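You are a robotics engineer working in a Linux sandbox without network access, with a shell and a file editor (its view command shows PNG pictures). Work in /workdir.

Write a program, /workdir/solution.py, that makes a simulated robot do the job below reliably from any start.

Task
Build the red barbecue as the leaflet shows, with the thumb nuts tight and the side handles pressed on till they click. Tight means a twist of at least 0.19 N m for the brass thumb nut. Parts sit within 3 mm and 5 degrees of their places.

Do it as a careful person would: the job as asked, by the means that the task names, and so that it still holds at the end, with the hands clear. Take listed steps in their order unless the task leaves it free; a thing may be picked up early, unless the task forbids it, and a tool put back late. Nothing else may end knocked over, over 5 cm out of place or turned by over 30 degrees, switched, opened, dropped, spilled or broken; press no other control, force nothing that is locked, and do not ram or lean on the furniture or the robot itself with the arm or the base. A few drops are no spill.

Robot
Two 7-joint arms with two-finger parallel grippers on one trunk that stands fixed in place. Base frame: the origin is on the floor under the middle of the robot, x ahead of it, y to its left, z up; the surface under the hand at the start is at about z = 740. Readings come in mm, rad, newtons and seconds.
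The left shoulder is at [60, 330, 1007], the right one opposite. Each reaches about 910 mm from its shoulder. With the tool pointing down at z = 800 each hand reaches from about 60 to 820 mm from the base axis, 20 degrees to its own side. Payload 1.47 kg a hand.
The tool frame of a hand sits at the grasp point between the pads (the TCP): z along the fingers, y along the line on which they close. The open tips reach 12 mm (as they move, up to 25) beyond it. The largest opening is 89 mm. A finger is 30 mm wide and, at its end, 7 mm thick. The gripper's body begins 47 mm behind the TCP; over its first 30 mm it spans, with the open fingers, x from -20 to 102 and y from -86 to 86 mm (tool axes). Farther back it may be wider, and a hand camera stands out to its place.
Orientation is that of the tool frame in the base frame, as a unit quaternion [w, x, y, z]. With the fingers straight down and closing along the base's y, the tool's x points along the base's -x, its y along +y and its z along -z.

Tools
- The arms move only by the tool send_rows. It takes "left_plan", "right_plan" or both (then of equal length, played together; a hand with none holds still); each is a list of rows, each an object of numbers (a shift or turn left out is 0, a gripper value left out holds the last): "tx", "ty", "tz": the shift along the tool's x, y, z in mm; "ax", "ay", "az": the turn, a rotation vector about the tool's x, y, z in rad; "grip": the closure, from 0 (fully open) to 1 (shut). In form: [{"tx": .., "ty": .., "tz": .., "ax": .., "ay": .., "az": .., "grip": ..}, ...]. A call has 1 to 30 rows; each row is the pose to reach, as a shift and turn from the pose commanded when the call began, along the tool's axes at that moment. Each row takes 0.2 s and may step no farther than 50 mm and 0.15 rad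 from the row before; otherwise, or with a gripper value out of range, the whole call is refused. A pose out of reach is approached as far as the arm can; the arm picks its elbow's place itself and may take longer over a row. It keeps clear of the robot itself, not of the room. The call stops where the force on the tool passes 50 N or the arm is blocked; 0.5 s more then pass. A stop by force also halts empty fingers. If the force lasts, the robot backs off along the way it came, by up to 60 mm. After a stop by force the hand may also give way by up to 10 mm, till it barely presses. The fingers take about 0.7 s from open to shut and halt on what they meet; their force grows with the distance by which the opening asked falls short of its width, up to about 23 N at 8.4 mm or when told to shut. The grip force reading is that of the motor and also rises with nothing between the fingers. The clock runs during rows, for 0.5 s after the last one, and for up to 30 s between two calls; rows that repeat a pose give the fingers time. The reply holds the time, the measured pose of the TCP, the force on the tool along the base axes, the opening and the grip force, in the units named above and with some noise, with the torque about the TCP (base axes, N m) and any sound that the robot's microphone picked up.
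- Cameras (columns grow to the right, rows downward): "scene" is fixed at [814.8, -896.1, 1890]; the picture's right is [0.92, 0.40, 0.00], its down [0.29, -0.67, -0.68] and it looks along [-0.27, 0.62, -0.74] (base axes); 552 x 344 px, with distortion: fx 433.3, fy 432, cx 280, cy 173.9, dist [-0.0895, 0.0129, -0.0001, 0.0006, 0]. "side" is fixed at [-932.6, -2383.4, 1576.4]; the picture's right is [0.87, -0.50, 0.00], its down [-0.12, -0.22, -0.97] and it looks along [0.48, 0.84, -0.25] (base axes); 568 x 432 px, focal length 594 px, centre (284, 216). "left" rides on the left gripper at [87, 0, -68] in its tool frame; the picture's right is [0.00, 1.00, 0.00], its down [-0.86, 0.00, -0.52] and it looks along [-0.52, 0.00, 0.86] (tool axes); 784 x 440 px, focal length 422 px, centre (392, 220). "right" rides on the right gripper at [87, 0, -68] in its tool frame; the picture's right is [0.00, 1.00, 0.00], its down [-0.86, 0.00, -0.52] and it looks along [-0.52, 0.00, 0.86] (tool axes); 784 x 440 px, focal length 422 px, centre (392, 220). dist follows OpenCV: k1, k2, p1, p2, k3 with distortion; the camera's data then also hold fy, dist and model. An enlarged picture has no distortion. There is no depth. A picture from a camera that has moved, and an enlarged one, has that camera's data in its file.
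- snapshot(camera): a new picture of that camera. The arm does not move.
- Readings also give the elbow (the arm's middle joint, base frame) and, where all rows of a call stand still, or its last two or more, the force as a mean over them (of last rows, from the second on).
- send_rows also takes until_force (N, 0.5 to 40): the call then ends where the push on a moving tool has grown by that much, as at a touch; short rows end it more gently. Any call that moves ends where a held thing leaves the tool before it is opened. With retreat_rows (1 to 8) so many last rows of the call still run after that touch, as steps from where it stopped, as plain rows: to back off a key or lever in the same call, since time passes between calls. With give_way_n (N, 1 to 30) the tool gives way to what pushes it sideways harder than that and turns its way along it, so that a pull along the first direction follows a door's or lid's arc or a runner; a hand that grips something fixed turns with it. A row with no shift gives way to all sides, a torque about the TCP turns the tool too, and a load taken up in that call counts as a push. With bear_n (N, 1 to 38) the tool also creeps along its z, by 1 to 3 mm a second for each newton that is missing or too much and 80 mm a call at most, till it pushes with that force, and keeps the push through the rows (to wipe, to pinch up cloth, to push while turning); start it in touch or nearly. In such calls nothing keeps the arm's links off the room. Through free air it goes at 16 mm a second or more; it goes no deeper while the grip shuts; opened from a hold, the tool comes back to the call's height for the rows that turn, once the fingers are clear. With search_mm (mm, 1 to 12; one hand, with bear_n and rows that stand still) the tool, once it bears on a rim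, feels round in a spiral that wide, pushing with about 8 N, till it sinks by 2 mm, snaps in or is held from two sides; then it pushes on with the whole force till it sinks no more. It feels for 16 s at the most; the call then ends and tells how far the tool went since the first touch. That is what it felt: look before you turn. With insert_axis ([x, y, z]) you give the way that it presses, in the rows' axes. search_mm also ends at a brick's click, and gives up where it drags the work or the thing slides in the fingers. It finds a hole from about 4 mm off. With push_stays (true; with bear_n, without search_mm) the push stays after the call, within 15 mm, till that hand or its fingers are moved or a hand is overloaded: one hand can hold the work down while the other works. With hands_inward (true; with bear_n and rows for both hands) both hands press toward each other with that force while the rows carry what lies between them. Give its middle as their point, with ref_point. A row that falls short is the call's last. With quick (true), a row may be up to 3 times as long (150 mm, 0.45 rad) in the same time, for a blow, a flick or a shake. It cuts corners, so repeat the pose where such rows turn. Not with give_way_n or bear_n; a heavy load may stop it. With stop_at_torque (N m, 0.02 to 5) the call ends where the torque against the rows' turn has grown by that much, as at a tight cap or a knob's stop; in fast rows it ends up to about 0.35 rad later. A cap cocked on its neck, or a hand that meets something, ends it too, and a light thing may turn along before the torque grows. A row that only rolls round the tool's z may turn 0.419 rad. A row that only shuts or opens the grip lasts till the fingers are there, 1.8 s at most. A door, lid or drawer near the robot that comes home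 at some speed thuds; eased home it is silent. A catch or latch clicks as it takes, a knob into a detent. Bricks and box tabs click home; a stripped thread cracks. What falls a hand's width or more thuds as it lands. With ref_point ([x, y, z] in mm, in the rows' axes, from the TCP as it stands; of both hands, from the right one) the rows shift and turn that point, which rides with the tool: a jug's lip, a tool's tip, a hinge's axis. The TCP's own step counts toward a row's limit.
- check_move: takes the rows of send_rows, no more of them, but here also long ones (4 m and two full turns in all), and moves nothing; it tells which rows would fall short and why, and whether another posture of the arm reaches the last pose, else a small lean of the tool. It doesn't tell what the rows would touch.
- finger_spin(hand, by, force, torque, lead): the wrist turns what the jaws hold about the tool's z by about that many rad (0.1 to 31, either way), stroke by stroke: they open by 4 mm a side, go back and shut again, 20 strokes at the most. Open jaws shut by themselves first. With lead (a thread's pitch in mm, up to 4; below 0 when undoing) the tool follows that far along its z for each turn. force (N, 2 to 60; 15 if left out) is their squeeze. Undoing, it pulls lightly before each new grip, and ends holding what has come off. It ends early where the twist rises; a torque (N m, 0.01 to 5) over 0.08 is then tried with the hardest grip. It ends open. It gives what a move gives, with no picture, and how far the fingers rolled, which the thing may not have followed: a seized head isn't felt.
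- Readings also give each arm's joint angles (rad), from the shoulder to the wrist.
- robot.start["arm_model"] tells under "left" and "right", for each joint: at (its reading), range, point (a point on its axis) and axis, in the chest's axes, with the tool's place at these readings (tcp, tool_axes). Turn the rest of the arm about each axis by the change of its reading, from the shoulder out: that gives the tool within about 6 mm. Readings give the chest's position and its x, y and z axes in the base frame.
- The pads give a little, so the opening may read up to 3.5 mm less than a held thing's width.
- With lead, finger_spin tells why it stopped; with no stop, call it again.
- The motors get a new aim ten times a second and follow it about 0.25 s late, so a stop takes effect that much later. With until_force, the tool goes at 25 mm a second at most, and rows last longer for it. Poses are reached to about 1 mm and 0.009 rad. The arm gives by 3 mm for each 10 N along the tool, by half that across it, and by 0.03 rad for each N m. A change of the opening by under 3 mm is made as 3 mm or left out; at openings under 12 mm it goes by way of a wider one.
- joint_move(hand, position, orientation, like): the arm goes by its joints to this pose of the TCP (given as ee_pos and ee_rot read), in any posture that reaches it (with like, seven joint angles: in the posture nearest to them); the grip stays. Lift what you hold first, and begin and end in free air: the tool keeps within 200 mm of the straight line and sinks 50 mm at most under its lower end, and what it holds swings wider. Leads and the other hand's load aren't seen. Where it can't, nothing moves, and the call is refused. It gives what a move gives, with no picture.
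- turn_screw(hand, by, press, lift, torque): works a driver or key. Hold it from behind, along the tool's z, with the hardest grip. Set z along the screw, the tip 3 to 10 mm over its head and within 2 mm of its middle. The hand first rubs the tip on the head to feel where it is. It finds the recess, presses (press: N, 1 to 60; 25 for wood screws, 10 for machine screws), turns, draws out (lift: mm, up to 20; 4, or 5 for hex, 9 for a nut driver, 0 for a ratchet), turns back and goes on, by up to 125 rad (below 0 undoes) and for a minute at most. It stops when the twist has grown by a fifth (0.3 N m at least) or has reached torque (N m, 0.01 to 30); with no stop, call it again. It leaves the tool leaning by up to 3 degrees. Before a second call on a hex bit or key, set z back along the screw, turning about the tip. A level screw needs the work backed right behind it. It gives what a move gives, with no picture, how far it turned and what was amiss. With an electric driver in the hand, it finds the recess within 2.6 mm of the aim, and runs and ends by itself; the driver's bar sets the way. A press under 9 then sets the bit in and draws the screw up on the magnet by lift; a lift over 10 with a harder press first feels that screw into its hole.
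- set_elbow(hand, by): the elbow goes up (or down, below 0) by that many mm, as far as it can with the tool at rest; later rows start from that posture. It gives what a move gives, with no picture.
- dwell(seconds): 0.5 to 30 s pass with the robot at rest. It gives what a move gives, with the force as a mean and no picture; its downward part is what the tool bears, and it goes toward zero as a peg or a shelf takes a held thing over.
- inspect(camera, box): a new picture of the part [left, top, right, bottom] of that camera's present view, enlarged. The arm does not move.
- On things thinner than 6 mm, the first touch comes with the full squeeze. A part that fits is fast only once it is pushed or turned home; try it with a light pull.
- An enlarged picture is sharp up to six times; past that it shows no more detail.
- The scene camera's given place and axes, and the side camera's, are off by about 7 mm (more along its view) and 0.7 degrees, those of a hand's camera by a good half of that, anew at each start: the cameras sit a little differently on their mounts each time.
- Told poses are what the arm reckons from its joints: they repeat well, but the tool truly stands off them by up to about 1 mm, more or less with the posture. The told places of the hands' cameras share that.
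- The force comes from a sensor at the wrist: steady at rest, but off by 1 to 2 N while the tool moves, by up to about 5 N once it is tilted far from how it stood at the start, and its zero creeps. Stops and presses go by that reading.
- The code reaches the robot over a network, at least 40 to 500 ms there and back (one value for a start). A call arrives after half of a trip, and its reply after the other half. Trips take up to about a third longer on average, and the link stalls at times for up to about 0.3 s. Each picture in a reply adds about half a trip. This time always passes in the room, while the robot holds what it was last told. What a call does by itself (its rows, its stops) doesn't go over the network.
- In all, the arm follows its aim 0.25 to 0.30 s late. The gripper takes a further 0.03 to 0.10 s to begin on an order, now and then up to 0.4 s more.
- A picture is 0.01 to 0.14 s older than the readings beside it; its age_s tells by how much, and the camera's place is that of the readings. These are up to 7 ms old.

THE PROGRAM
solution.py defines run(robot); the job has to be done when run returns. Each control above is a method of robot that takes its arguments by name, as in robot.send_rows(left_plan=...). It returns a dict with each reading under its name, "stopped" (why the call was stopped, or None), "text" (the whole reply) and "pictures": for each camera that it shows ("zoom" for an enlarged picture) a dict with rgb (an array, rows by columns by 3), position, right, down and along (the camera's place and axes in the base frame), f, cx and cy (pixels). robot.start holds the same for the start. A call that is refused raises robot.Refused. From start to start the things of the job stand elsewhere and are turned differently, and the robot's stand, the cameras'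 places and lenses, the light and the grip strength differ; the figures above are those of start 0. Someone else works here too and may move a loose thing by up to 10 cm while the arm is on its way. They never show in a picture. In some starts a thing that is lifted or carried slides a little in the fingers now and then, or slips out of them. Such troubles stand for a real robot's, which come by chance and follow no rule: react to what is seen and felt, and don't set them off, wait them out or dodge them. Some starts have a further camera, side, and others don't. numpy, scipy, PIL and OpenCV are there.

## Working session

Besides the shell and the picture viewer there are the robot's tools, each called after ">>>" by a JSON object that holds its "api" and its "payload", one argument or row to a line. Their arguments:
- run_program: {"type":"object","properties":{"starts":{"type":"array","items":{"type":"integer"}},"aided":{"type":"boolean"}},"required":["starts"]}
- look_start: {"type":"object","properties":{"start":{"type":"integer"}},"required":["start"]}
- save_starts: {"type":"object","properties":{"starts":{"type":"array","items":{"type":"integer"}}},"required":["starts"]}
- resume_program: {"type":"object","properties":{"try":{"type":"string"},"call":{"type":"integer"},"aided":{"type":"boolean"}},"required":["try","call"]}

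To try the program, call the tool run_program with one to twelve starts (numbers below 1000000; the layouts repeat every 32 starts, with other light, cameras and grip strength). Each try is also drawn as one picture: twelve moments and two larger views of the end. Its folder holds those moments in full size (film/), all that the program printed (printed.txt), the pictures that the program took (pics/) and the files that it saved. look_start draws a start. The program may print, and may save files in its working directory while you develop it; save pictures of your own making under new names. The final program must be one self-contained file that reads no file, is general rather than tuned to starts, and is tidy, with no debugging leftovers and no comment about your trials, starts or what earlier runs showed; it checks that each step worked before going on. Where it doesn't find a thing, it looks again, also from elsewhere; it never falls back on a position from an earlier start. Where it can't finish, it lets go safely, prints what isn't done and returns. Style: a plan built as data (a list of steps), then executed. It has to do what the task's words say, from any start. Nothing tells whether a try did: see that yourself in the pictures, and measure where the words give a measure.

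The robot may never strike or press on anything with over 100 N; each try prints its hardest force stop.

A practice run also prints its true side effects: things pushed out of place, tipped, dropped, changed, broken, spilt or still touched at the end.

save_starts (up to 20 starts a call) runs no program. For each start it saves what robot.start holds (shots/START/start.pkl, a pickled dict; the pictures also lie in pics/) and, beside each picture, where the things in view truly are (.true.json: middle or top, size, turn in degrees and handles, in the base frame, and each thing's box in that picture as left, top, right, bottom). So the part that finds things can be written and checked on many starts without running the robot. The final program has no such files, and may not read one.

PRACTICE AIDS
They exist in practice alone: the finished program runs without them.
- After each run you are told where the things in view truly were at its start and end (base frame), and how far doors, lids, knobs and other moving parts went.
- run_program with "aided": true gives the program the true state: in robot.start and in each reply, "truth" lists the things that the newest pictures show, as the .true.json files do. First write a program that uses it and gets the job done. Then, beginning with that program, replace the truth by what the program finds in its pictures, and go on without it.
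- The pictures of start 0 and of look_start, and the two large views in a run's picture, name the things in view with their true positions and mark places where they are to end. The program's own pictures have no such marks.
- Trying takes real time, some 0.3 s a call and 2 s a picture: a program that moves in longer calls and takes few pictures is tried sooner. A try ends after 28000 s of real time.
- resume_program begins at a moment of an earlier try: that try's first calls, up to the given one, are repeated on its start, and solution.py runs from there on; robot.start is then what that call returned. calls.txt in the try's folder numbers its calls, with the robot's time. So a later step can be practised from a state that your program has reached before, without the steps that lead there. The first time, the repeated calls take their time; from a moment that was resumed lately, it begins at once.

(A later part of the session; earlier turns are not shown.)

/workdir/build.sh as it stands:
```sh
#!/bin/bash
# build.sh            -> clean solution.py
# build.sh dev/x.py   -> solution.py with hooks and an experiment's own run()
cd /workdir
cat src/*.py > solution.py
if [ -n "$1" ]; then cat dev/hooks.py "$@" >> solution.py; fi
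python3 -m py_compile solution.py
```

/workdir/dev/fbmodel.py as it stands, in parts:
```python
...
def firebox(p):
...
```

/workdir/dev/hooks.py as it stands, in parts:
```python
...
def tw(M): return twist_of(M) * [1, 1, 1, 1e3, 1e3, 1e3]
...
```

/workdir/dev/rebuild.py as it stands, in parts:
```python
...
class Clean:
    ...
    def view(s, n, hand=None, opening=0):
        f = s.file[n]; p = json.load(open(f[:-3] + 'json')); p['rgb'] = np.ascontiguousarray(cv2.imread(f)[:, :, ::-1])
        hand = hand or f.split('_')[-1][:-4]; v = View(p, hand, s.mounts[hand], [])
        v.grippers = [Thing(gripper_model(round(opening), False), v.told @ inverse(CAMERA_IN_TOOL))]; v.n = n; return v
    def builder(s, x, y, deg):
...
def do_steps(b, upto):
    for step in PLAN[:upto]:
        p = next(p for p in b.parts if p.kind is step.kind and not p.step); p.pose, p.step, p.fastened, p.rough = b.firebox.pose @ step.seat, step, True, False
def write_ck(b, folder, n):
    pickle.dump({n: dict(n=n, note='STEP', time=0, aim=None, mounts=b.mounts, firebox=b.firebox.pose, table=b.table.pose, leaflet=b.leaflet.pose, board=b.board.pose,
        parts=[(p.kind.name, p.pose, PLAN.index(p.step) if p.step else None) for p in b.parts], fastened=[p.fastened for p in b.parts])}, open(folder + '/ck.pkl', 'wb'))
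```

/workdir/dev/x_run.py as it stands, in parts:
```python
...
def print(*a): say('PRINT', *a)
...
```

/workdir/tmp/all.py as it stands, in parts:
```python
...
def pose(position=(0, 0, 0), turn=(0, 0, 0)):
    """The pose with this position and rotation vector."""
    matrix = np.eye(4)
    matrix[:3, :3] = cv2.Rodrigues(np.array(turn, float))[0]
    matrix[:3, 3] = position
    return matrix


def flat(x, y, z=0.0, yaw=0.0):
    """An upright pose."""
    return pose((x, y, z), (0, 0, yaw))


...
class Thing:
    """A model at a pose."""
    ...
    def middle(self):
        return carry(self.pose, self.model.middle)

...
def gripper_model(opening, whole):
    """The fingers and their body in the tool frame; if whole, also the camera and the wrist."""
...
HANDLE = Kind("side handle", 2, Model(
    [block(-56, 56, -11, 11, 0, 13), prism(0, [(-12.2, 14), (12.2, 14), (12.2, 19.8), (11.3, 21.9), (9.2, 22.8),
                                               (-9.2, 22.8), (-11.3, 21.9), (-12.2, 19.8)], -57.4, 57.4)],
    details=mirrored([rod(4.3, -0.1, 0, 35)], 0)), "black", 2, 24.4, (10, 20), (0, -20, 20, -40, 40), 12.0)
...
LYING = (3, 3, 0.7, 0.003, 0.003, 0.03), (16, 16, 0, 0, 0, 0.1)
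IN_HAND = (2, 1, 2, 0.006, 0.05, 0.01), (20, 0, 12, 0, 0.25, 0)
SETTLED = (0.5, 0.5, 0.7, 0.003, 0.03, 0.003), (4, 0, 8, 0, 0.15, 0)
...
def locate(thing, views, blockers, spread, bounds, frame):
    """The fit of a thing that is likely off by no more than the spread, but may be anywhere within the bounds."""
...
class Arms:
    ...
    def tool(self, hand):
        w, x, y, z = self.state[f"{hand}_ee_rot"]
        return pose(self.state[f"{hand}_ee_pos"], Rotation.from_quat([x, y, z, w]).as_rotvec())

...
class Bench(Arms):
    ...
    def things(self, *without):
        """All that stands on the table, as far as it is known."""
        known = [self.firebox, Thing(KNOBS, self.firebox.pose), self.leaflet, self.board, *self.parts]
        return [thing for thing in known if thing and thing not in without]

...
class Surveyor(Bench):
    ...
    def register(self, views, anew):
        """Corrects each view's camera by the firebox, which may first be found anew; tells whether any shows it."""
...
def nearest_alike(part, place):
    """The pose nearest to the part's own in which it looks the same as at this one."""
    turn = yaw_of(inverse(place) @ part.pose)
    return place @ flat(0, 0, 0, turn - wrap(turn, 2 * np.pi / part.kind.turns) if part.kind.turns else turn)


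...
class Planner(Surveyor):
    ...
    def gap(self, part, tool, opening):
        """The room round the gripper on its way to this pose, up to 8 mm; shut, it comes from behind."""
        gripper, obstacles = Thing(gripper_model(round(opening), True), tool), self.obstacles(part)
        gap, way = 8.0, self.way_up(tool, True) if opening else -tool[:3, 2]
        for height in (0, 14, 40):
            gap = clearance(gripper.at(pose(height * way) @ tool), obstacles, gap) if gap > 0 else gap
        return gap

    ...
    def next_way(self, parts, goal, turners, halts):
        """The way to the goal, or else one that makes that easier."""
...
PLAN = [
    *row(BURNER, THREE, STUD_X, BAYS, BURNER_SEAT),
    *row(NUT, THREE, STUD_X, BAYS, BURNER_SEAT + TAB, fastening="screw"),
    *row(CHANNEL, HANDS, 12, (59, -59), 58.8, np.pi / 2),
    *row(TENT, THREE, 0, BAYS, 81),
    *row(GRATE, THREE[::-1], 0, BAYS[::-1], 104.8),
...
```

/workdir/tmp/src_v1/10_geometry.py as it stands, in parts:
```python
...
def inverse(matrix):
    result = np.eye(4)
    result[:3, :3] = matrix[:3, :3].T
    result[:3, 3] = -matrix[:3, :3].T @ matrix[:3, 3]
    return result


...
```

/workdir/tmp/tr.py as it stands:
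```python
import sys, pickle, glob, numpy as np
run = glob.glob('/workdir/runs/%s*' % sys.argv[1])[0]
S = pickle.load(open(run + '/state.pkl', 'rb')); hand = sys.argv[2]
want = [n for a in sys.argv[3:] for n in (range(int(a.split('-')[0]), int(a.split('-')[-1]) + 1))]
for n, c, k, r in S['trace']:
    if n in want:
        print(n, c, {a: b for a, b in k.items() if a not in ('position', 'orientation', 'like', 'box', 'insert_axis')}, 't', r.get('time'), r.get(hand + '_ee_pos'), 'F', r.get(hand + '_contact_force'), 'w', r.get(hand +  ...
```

```bash
cd /workdir && sed -n '575,640p' runs/042_start296/calls.txt | awk '{printf "%s:%s:%s ", $1,$2,substr($4,1,6)}' | fold -w 200; python3 tmp/pics.py 042_start296 579 587 588 592 593 614 616 618 621 626 628 630 w=520 c=3 g=0.55
```

```text
575:1627.0:send_r 576:1628.4:send_r 577:1630.8:joint_ 578:1632.2:send_r 579:1632.6:snapsh 580:1634.1:send_r 581:1636.3:send_r 582:1637.5:send_r 583:1639.7:send_r 584:1642.7:send_r 585:1646.1:joint_ 58
6:1647.8:send_r 587:1648.1:snapsh 588:1648.6:inspec 589:1650.4:send_r 590:1653.1:send_r 591:1657.4:send_r 592:1657.7:snapsh 593:1658.2:inspec 594:1660.9:send_r 595:1663.0:send_r 596:1665.1:send_r 597:
1666.4:send_r 598:1667.7:send_r 599:1671.5:send_r 600:1672.9:send_r 601:1675.1:joint_ 602:1675.4:snapsh 603:1678.6:joint_ 604:1678.9:snapsh 605:1682.8:joint_ 606:1683.1:snapsh 607:1686.5:joint_ 608:16
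86.9:snapsh 609:1690.0:joint_ 610:1690.3:snapsh 611:1693.2:joint_ 612:1693.6:snapsh 613:1697.9:joint_ 614:1698.2:inspec 615:1701.7:joint_ 616:1702.0:inspec 617:1706.2:joint_ 618:1706.6:inspec 619:1712
.3:send_r 620:1714.9:joint_ 621:1715.2:snapsh 622:1718.5:send_r 623:1721.2:send_r 624:1723.3:send_r 625:1725.4:send_r 626:1725.7:snapsh 627:1728.1:joint_ 628:1728.4:inspec 629:1731.0:joint_ 630:1731.4
:inspec 631:1735.5:joint_ 632:1735.9:inspec 633:1740.5:joint_ 634:1743.2:joint_ 635:1743.5:inspec 636:1745.1:send_r 637:1748.2:joint_ 638:1748.5:snapsh 639:1750.0:send_r 640:1752.5:send_r 579 [848.5, 366.7, 923.4]
587 [602.0, -239.5, 1013.1]
588 [373.8, -561.6, 1147.4]
592 [601.1, -239.4, 960.1]
593 [373.8, -561.6, 1147.5]
614 [561.4, -236.3, 1140.9]
616 [561.9, -478.7, 1023.8]
618 [561.6, -61.9, 1087.3]
621 [646.8, -250.1, 967.1]
626 [648.1, -249.4, 966.7]
628 [561.2, -237.4, 1140.4]
630 [561.5, -480.1, 1023.5]
972 972
```

View /workdir/tmp/a.png

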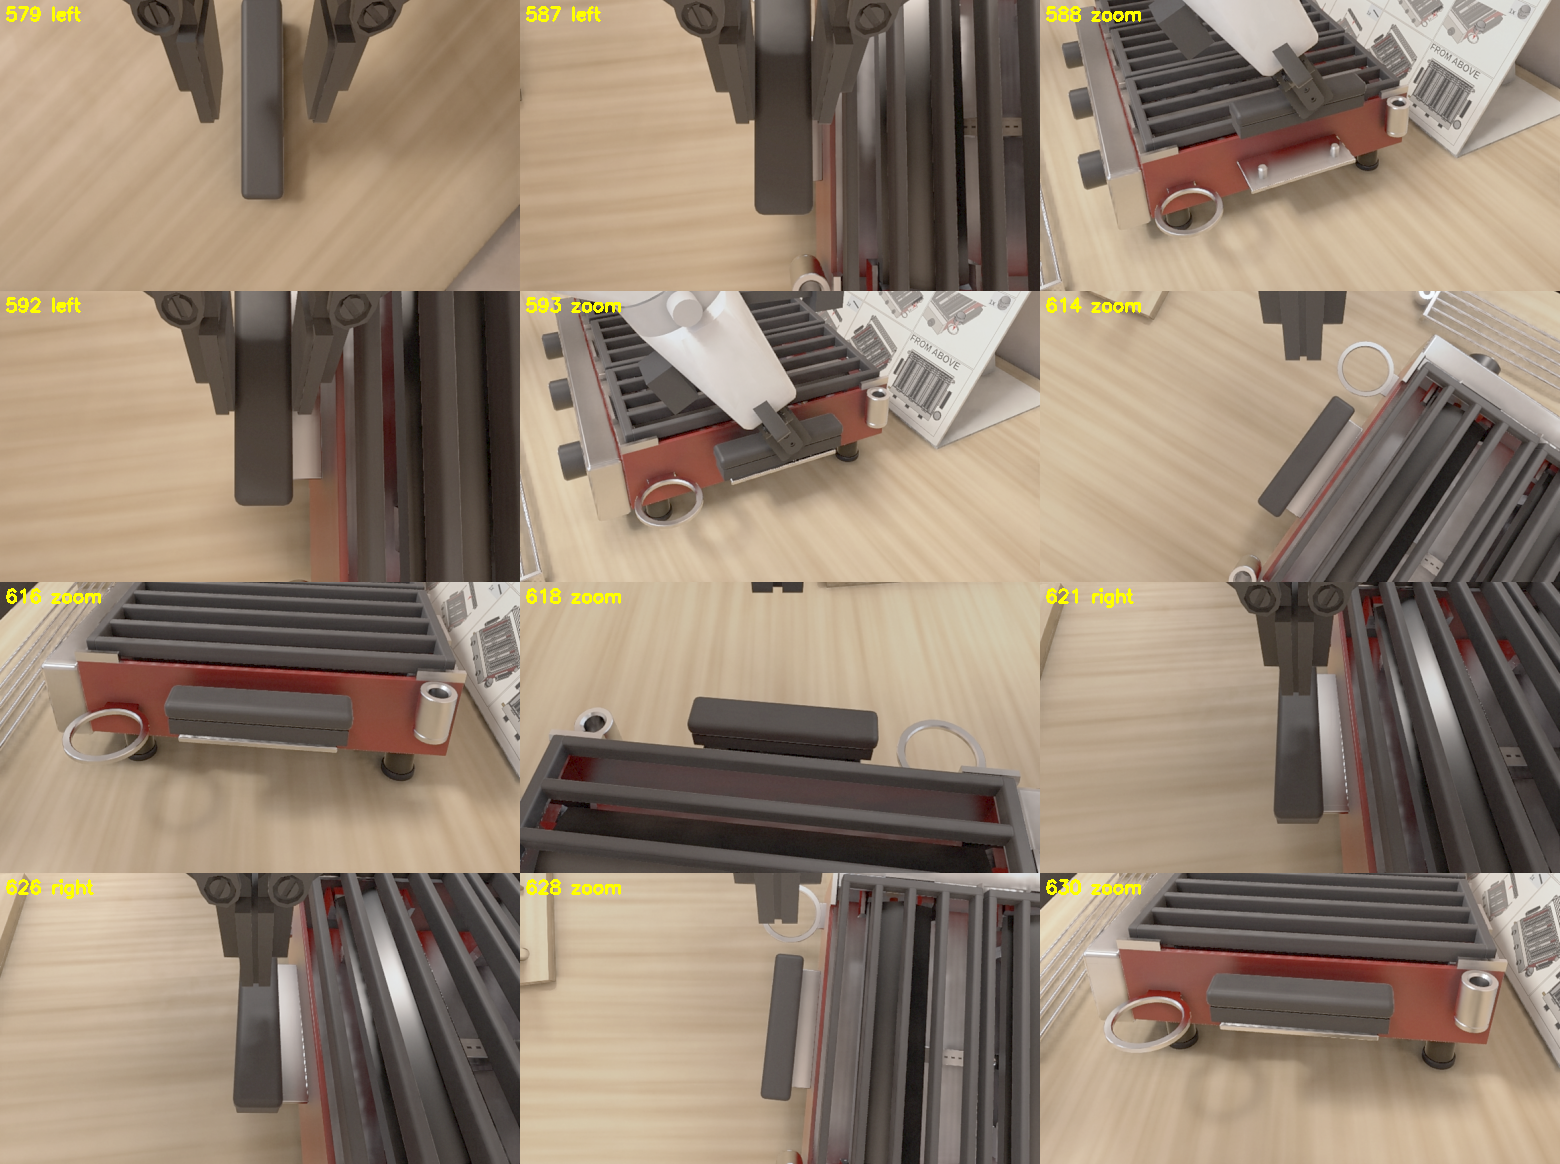

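```bash
cd /workdir && sed -n '558,574p' runs/042_start296/calls.txt | awk '{printf "%s:%s:%s ", $1,$2,substr($4,1,6)}'; cat > tmp/r5.py <<'E'
exec(open('/workdir/dev/rebuild.py').read())
C = Clean('042_start296'); b = C.builder(566, -35, -96); do_steps(b, 14)
print([(p.kind.name, p.middle().round()) for p in b.parts if not p.step])
hs = sorted([p for p in b.parts if p.kind is HANDLE], key=lambda p: -p.middle()[1])
hs[0].pose, hs[0].step, hs[0].fastened = b.firebox.pose @ PLAN[14].seat, PLAN[14], True
write_ck(b, C.d, 572)
part = hs[1]; v = C.view(579, opening=34); tool = v.grippers[0].pose; print('lean', np.arcsin(tool[2, 0]))
r = locate(part, [v], b.things(part), *LYING, pose(part.middle())); print('hover', r.match, r.weakest, tw(r.pose)); part.pose = r.pose
w = b.next_way([part], b.firebox.pose @ PLAN[15].seat, (), []); print(w.hand, w.cost, w.hold.round(2), b.gap(part, w.end @ w.hold, 30), b.gap(part, w.end @ w.hold, 24))
in_hand = inverse(w.hold); before = C.view(574, 'right')
for k, (a, z) in enumerate(((587, 588), (592, 593))):
    views = [C.view(a, opening=24), C.view(z, 'right')]; tool = views[0].grippers[0].pose
    views[1].grippers.append(Thing(gripper_model(24, True), tool)); b.held = {'left': (part, in_hand)}
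    print('reg', b.register(views, True), tw(b.firebox.pose)); views[1].before = before
    part.pose = tool @ in_hand; seat = nearest_alike(part, b.firebox.pose @ PLAN[15].seat)
    r = locate(part, views, b.things(part), *(SETTLED if k else IN_HAND), tool @ flat(0, 0, 15))
    print(a, 'believed', tw(inverse(seat) @ part.pose), 'seen', tw(inverse(seat) @ r.pose), '%.2f %.2f' % (r.match, r.weakest))
    part.pose = r.pose; in_hand = inverse(tool) @ r.pose
E
python3 tmp/r5.py; echo "042_start296 572" > tmp/resume.txt; ./build.sh dev/x_run.py; cat tmp/cfg.py
```

```text
558:1594.9:send_r 559:1597.2:joint_ 560:1597.5:snapsh 561:1598.0:inspec 562:1600.1:send_r 563:1603.0:send_r 564:1606.9:send_r 565:1607.3:snapsh 566:1607.9:inspec 567:1610.7:send_r 568:1612.8:send_r 569:1615.0:send_r 570:1617.3:send_r 571:1617.6:snapsh 572:1618.1:inspec 573:1624.8:joint_ 574:1625.1:inspec [('warming rack', array([325., -17., 748.])), ('side handle', array([724., 452., 751.])), ('side handle', array([820., 397., 751.])), ('grease cup', array([ 854., -352.,  761.])), ('rack post', array([ 487., -507.,  806.])), ('rack post', array([ 493., -557.,  806.]))]
lean 0.4977860269768961
hover 0.746393722628869 0.712407871952742 [ 820.28  397.36  739.09    0.02    0.31 2322.58]
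left 2.017299579500861 [[ 0.88  0.    0.48 -3.11]
 [ 0.   -1.   -0.    0.  ]
 [ 0.48  0.   -0.88 38.95]
 [ 0.    0.    0.    1.  ]] 1.299999999999926 4.299999999999926
reg True [ 582.49  -28.17  739.79   -0.16   -0.33 -105.83]
587 believed [ 1.25  0.34 53.76 -2.43  2.09  4.7 ] seen [ 0.09  0.08 55.56 -1.21  9.77 11.2 ] 0.72 0.61
reg True [ 582.82  -27.61  739.79   -0.16   -0.33 -107.67]
592 believed [ 0.26 -0.56  2.27 -4.33  2.65  4.13] seen [ 0.07 -0.71  2.16 -4.72  9.4   3.62] 0.60 0.57
skip = lambda s: []
```

>>> {"api": "resume_program", "payload": {
  "try": "042_start296",
  "call": 572
}}

```text
start 296: the program ran to its end; ended at 1874 s after 130 calls; force stops 0; side effects: none; picture: runs/043_start296/film.png
truly, at the start (base frame, mm): red firebox middle [566.0, -35.0, 796.0], turned -96.0 degrees; short burner tube middle [373.0, -315.0, 749.0], turned -93.0 degrees; short heat tent middle [578.0, -434.0, 750.0], turned -3.0 degrees; narrow iron grate middle [416.0, 313.0, 746.0], turned -94.0 degrees; short burner tube middle [382.0, -380.0, 749.0], turned -93.0 degrees; short heat tent middle [671.0, -432.0, 750.0], turned -5.0 degrees; narrow iron grate middle [379.0, 476.0, 746.0], turned -90.0 degrees; short burner tube middle [369.0, -444.0, 749.0], turned -90.0 degrees; short heat tent middle [836.0, -496.0, 750.0], turned 128.0 degrees; narrow iron grate middle [629.0, 369.0, 746.0], turned 0.0 degrees; flame channel middle [325.0, 213.0, 747.0], turned 2.0 degrees; rack post middle [487.0, -507.0, 806.0], turned -83.0 degrees; flame channel middle [329.0, -264.0, 747.0], turned 0.0 degrees; rack post middle [493.0, -557.0, 806.0], turned -83.0 degrees; warming rack middle [326.0, -17.0, 748.0], turned -91.0 degrees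; grease cup middle [854.0, -351.0, 761.0], turned -142.0 degrees
truly, at the end (base frame, mm): red firebox middle [566.0, -35.0, 796.0], turned -96.0 degrees; short burner tube middle [589.0, 90.0, 804.0], turned -96.0 degrees; short heat tent middle [582.0, -27.0, 830.0], turned 84.0 degrees; narrow iron grate middle [570.0, -145.0, 851.0], turned -96.0 degrees; short burner tube middle [578.0, -27.0, 804.0], turned -96.0 degrees; short heat tent middle [594.0, 90.0, 830.0], turned 84.0 degrees; narrow iron grate middle [583.0, -28.0, 851.0], turned -96.0 degrees; short burner tube middle [567.0, -144.0, 804.0], turned -96.0 degrees; short heat tent middle [570.0, -145.0, 830.0], turned 84.0 degrees; narrow iron grate middle [595.0, 90.0, 851.0], turned -96.0 degrees; flame channel middle [600.0, 30.0, 805.0], turned -96.0 degrees; rack post middle [713.0, 152.0, 876.0], turned -21.0 degrees; flame channel middle [588.0, -87.0, 805.0], turned 84.0 degrees; rack post middle [674.0, -230.0, 876.0], turned -81.0 degrees; warming rack middle [694.0, -39.0, 931.0], turned 84.0 degrees; grease cup middle [459.0, -228.0, 807.0], turned -73.0 degrees
```

```bash
cd /workdir; grep -v "travel" runs/043_start296/dev.txt | cut -c1-260 | head -70; python3 tmp/tr.py 043_start296 left 588-600
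```

```text
[572] resumed 042_start296 572 0 1618.1
[572] === STEP 15 right side handle t 1618 cpu 2 real 1512
[572]    misfit 727.9 [-192.9 -655.8  -78.8   -0.    -0.4 -714.1]
[572] WAY left cost 2.02 lean 0.50 from [820. 397. 740.] tilt 0.00 to [ 560. -236.  819.] direct
[579]    loc side handle [579] 0.75/0.74 moved [-0.   0.9 -0.7 -0.3  0.2 -1.2]
[583] took F [-0.3  1.2 -0.5] w 24.0
[588]    loc firebox [587] 0.63/0.64 moved [ 1.1 -0.1 -0.  -0.   0.  -1.7]
[588]    loc firebox [588] 0.61/0.60 moved [ 0.7 -1.1  0.   0.   0.   1. ]
[588]    loc side handle [587, 588] 0.71/0.57 moved [ 0.9  0.6 -1.3  3.5 -5.5 -2.6]
[593]    loc firebox [592] 0.60/0.61 moved [ 0.4  0.2 -0.  -0.   0.  -3.3]
[593]    loc firebox [593] 0.59/0.57 moved [-0.3 -0.9  0.   0.   0.   2.8]
[593]    loc side handle [592, 593] 0.62/0.62 moved [  0.1  -0.1  -0.3  -0.  -10.6  -0.4]
[593]    misfit 0.6 [ 0.4 -0.3  1.9  1.3  8.   3.8]
[594] send_rows stopped: None |  ('left', array([-4.8,  6.5, 15.9]), np.float64(857.3))
[595] send_rows stopped: None | heard: snap ('left', array([-10.7,  12.7,  25. ]), np.float64(856.2))
[599]    loc firebox [598] 0.67/0.67 moved [-0.3  0.1 -0.  -0.  -0.   1.7]
[599]    loc firebox [599] 0.60/0.59 moved [-0.7 -1.1  0.   0.   0.   5.6]
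[599]    loc side handle [598, 599] 0.58/0.51 moved [ 0.4  0.2 -0.1 -0.   2.1 -0.3]
[599]    misfit 0.4 [ 0.3  0.2 -0.1 -0.   2.1 -0.3]
[599]    misfit 0.4 [ 0.3  0.2 -0.1 -0.   2.1 -0.3]
[599] === STEP 16 grease cup t 1667 cpu 7 real 1581
[599]    misfit 414.6 [ 394.9 -124.1  -46.9    0.2    0.3   -0. ]
[599] WAY right cost 1.01 lean 0.40 from [ 854. -352.  740.] tilt 0.00 to [ 459. -227.  787.] direct
[605]    loc grease cup [605] 0.78/0.76 moved [ 0.6  0.3  0.5  0.1 -0.8  2.9]
[609] took F [-0.2  0.9 -0.8] w 43.6
[614]    loc firebox [613] 0.65/0.63 moved [-0.5 -0.4  0.  -0.   0.   1.7]
[614]    loc firebox [614] 0.60/0.52 moved [ 0.3 -0.4 -0.   0.   0.  -2.2]
[614]    loc grease cup [613, 614] 0.72/0.72 moved [ -1.5   0.    0.2  -7.1 -11.1  -5.7]
[619]    loc firebox [618] 0.62/0.59 moved [ 0.5 -0.1 -0.  -0.   0.  -1.9]
[619]    loc firebox [619] 0.59/0.55 moved [ 1.1  0.  -0.  -0.   0.  -2.5]
[619]    loc grease cup [618, 619] 0.60/0.60 moved [ 0.6  0.2  0.3 -2.5 -6.9 -1. ]
[619]    misfit 0.7 [-0.  -0.7 -0.5 -3.   6.6  0. ]
[623]    loc firebox [622] 0.66/0.66 moved [-0.4  0.4  0.  -0.   0.   2.3]
[623]    loc firebox [623] 0.59/0.52 moved [ 0.6  0.2 -0.  -0.   0.  -1.8]
[623]    loc grease cup [622, 623] 0.58/0.56 moved [-0.1 -0.4 -0.5 -1.4  0.7 -0.1]
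[623]    misfit 0.6 [-0.1 -0.5 -0.5 -1.4  0.7  0. ]
[623]    misfit 0.6 [-0.1 -0.5 -0.5 -1.4  0.7  0. ]
[623] === STEP 17 left rack post t 1713 cpu 12 real 1639
[623]    misfit 697.3 [-300.5 -628.6  -70.8    0.2    0.3   -0. ]
[623]    misfit 742.7 [-300.5 -678.6  -70.9    0.2    0.3   -0. ]
[623] WAY right cost 1.11 lean 0.60 from [ 487. -507.  744.] tilt 0.00 to [714. 151. 815.] direct
[629]    loc rack post [629] 0.76/0.74 moved [ 0.2 -0.4 -0.2 -0.4  1.1  0. ]
[633] took F [-0.9  0.8 -1.5] w 12.0
[638]    loc firebox [637] 0.69/0.64 moved [-0.5 -0.4  0.   0.   0.   0.6]
[638]    loc firebox [638] 0.65/0.57 moved [-0.3  0.6 -0.   0.   0.   0.6]
[638]    loc rack post [637, 638] 0.76/0.72 moved [ 1.   0.  -0.9  2.  -3.3  3.3]
[644]    loc firebox [643] 0.71/0.69 moved [-0.   0.2  0.   0.  -0.   1.5]
[644]    loc firebox [644] 0.65/0.56 moved [ 0.3  1.1 -0.   0.   0.  -0.1]
[644]    loc rack post [643, 644] 0.78/0.77 moved [ 0.2  0.1  0.4  0.3 13.9  0.2]
[644]    misfit 1.0 [  1.    0.    0.4   4.5 -11.7   0. ]
[648]    loc firebox [647] 0.71/0.70 moved [-0.5 -1.5  0.   0.  -0.   2. ]
[648]    loc firebox [648] 0.66/0.61 moved [-0.3 -0.1 -0.   0.   0.  -0.1]
[648]    loc rack post [647, 648] 0.68/0.66 moved [ 0.5 -0.1  0.3 -0.1  0.2  0.1]
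[648]    misfit 0.5 [ 0.5 -0.1  0.3 -0.1  0.2  0. ]
[648]    misfit 0.5 [ 0.5 -0.1  0.3 -0.1  0.2  0. ]
[648]    misfit 742.0 [-299.1 -678.4  -70.9    0.2    0.3   -0. ]
[648] === STEP 18 right rack post t 1764 cpu 16 real 1704
[648]    misfit 373.8 [-216.6 -303.4  -70.9    0.2    0.3   -0. ]
[648] WAY right cost 0.02 lean 0.00 from [ 493. -557.  744.] tilt 0.00 to [ 673. -231.  815.] direct
[654]    loc rack post [654] 0.75/0.67 moved [-1.  -0.5 -0.8 -0.2  1.2 -0.6]
[658] took F [-0.2  0.1 -1. ] w 12.0
[662]    loc firebox [661] 0.53/0.53 moved [ 1.   0.1 -0.  -0.  -0.  -1.1]
[662]    loc firebox [662] 0.59/0.54 moved [ 2.1  1.2 -0.   0.   0.  -4.4]
[662]    loc rack post [661, 662] 0.72/0.68 moved [ 0.1  0.4 -1.6 -1.7 11.8 -0.3]
[668]    loc firebox [667] 0.54/0.55 moved [-0.1  0.2  0.   0.  -0.  -1.2]
[668]    loc firebox [668] 0.58/0.53 moved [ 1.   1.  -0.   0.   0.  -3.3]
[668]    loc rack post [667, 668] 0.63/0.51 moved [-0.2  0.4 -0.4 -0.1 11.9 -0. ]
[668]    misfit 1.6 [  1.5  -0.2   0.9   2.  -17.2   0. ]
[672]    loc firebox [671] 0.58/0.59 moved [ 0.4 -0.3 -0.  -0.  -0.  -1.9]
[672]    loc firebox [672] 0.59/0.53 moved [ 1.1  0.9 -0.   0.   0.  -2.2]
588 inspect {'camera': 'right'} t None None F None w None g None  
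589 send_rows {} t 1649.2 [557.2, -234.4, 911.8] F [-0.5, 0.8, -0.3] w 24.0 g 27.8  
590 send_rows {'until_force': 8} t 1651.8 [557.6, -234.5, 872.1] F [-0.3, 0.9, 0.1] w 24.0 g 28.0  
591 send_rows {'until_force': 7} t 1656.2 [557.6, -235.1, 857.7] F [-0.7, 0.6, 1.3] w 24.0 g 27.8 stopped in row 18 (left hand): the force on the tool changed by as muc 
592 snapshot {'camera': 'left'} t None None F None w None g None  
593 inspect {'camera': 'right'} t None None F None w None g None  
594 send_rows {'bear_n': 16.0} t 1660.4 [557.5, -235.3, 857.3] F [-4.8, 6.5, 15.9] w 24.0 g 27.9  
595 send_rows {'bear_n': 26.0} t 1662.5 [557.3, -235.1, 856.2] F [-10.7, 12.7, 25.0] w 24.0 g 27.6  snap
596 send_rows {} t 1664.6 [556.8, -235.4, 855.7] F [-1.0, -0.6, -0.2] w 29.6 g 0.1  
597 send_rows {} t 1666.9 [557.4, -234.8, 887.5] F [-0.3, 0.8, 0.2] w 30.0 g 0.1  
598 snapshot {'camera': 'left'} t None None F None w None g None  
599 inspect {'camera': 'right'} t None None F None w None g None  
600 send_rows {} t 1672.2 [557.6, -234.7, 917.8] F [-0.4, 0.9, 0.3] w 30.0 g 0.0  
```

```bash
cd /workdir; ls; wc -l src/*; cat build.sh
```

```text
__pycache__
build.sh
dev
pics
runs
shots
solution.py
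src
start0
tmp
   241 src/10_geometry.py
   122 src/15_models.py
   294 src/20_vision.py
   208 src/25_finding.py
   132 src/27_search.py
    88 src/30_kinematics.py
   114 src/40_arms.py
   241 src/50_bench.py
   252 src/60_survey.py
   318 src/70_planner.py
   364 src/80_fitter.py
   194 src/85_plan.py
  2568 total
#!/bin/bash
# build.sh            -> clean solution.py
# build.sh dev/x.py   -> solution.py with hooks and an experiment's own run()
cd /workdir
cat src/*.py > solution.py
if [ -n "$1" ]; then cat dev/hooks.py "$@" >> solution.py; fi
python3 -m py_compile solution.py
```

```bash
cd /workdir; python3 tmp/ends.py 042; cat tmp/ends.py
```

```text
"""ends.py RUNPREFIX: the two large end views of each try, as one mosaic"""
import sys, glob, cv2, numpy as np
ds = sorted(glob.glob(f'/workdir/runs/{sys.argv[1]}*'))[slice(*map(int, sys.argv[2:4]))] if len(sys.argv) > 2 else sorted(glob.glob(f'/workdir/runs/{sys.argv[1]}*'))
ims = []
for d in ds:
    f = sorted(glob.glob(d + '/film/*.png'))[-1]; im = cv2.imread(f); h, w = im.shape[:2]
    im = cv2.resize(im[int(h*.05):int(h*.75), int(w*.35):int(w*.85)], (480, 420), interpolation=cv2.INTER_CUBIC)
    cv2.putText(im, d.split('start')[-1], (5, 20), 0, 0.7, (0, 255, 255), 2); ims.append(im)
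while len(ims) % 4: ims.append(0 * ims[0])
cv2.imwrite('/workdir/tmp/a.png', np.vstack([np.hstack(ims[i:i+4]) for i in range(0, len(ims), 4)]))
```

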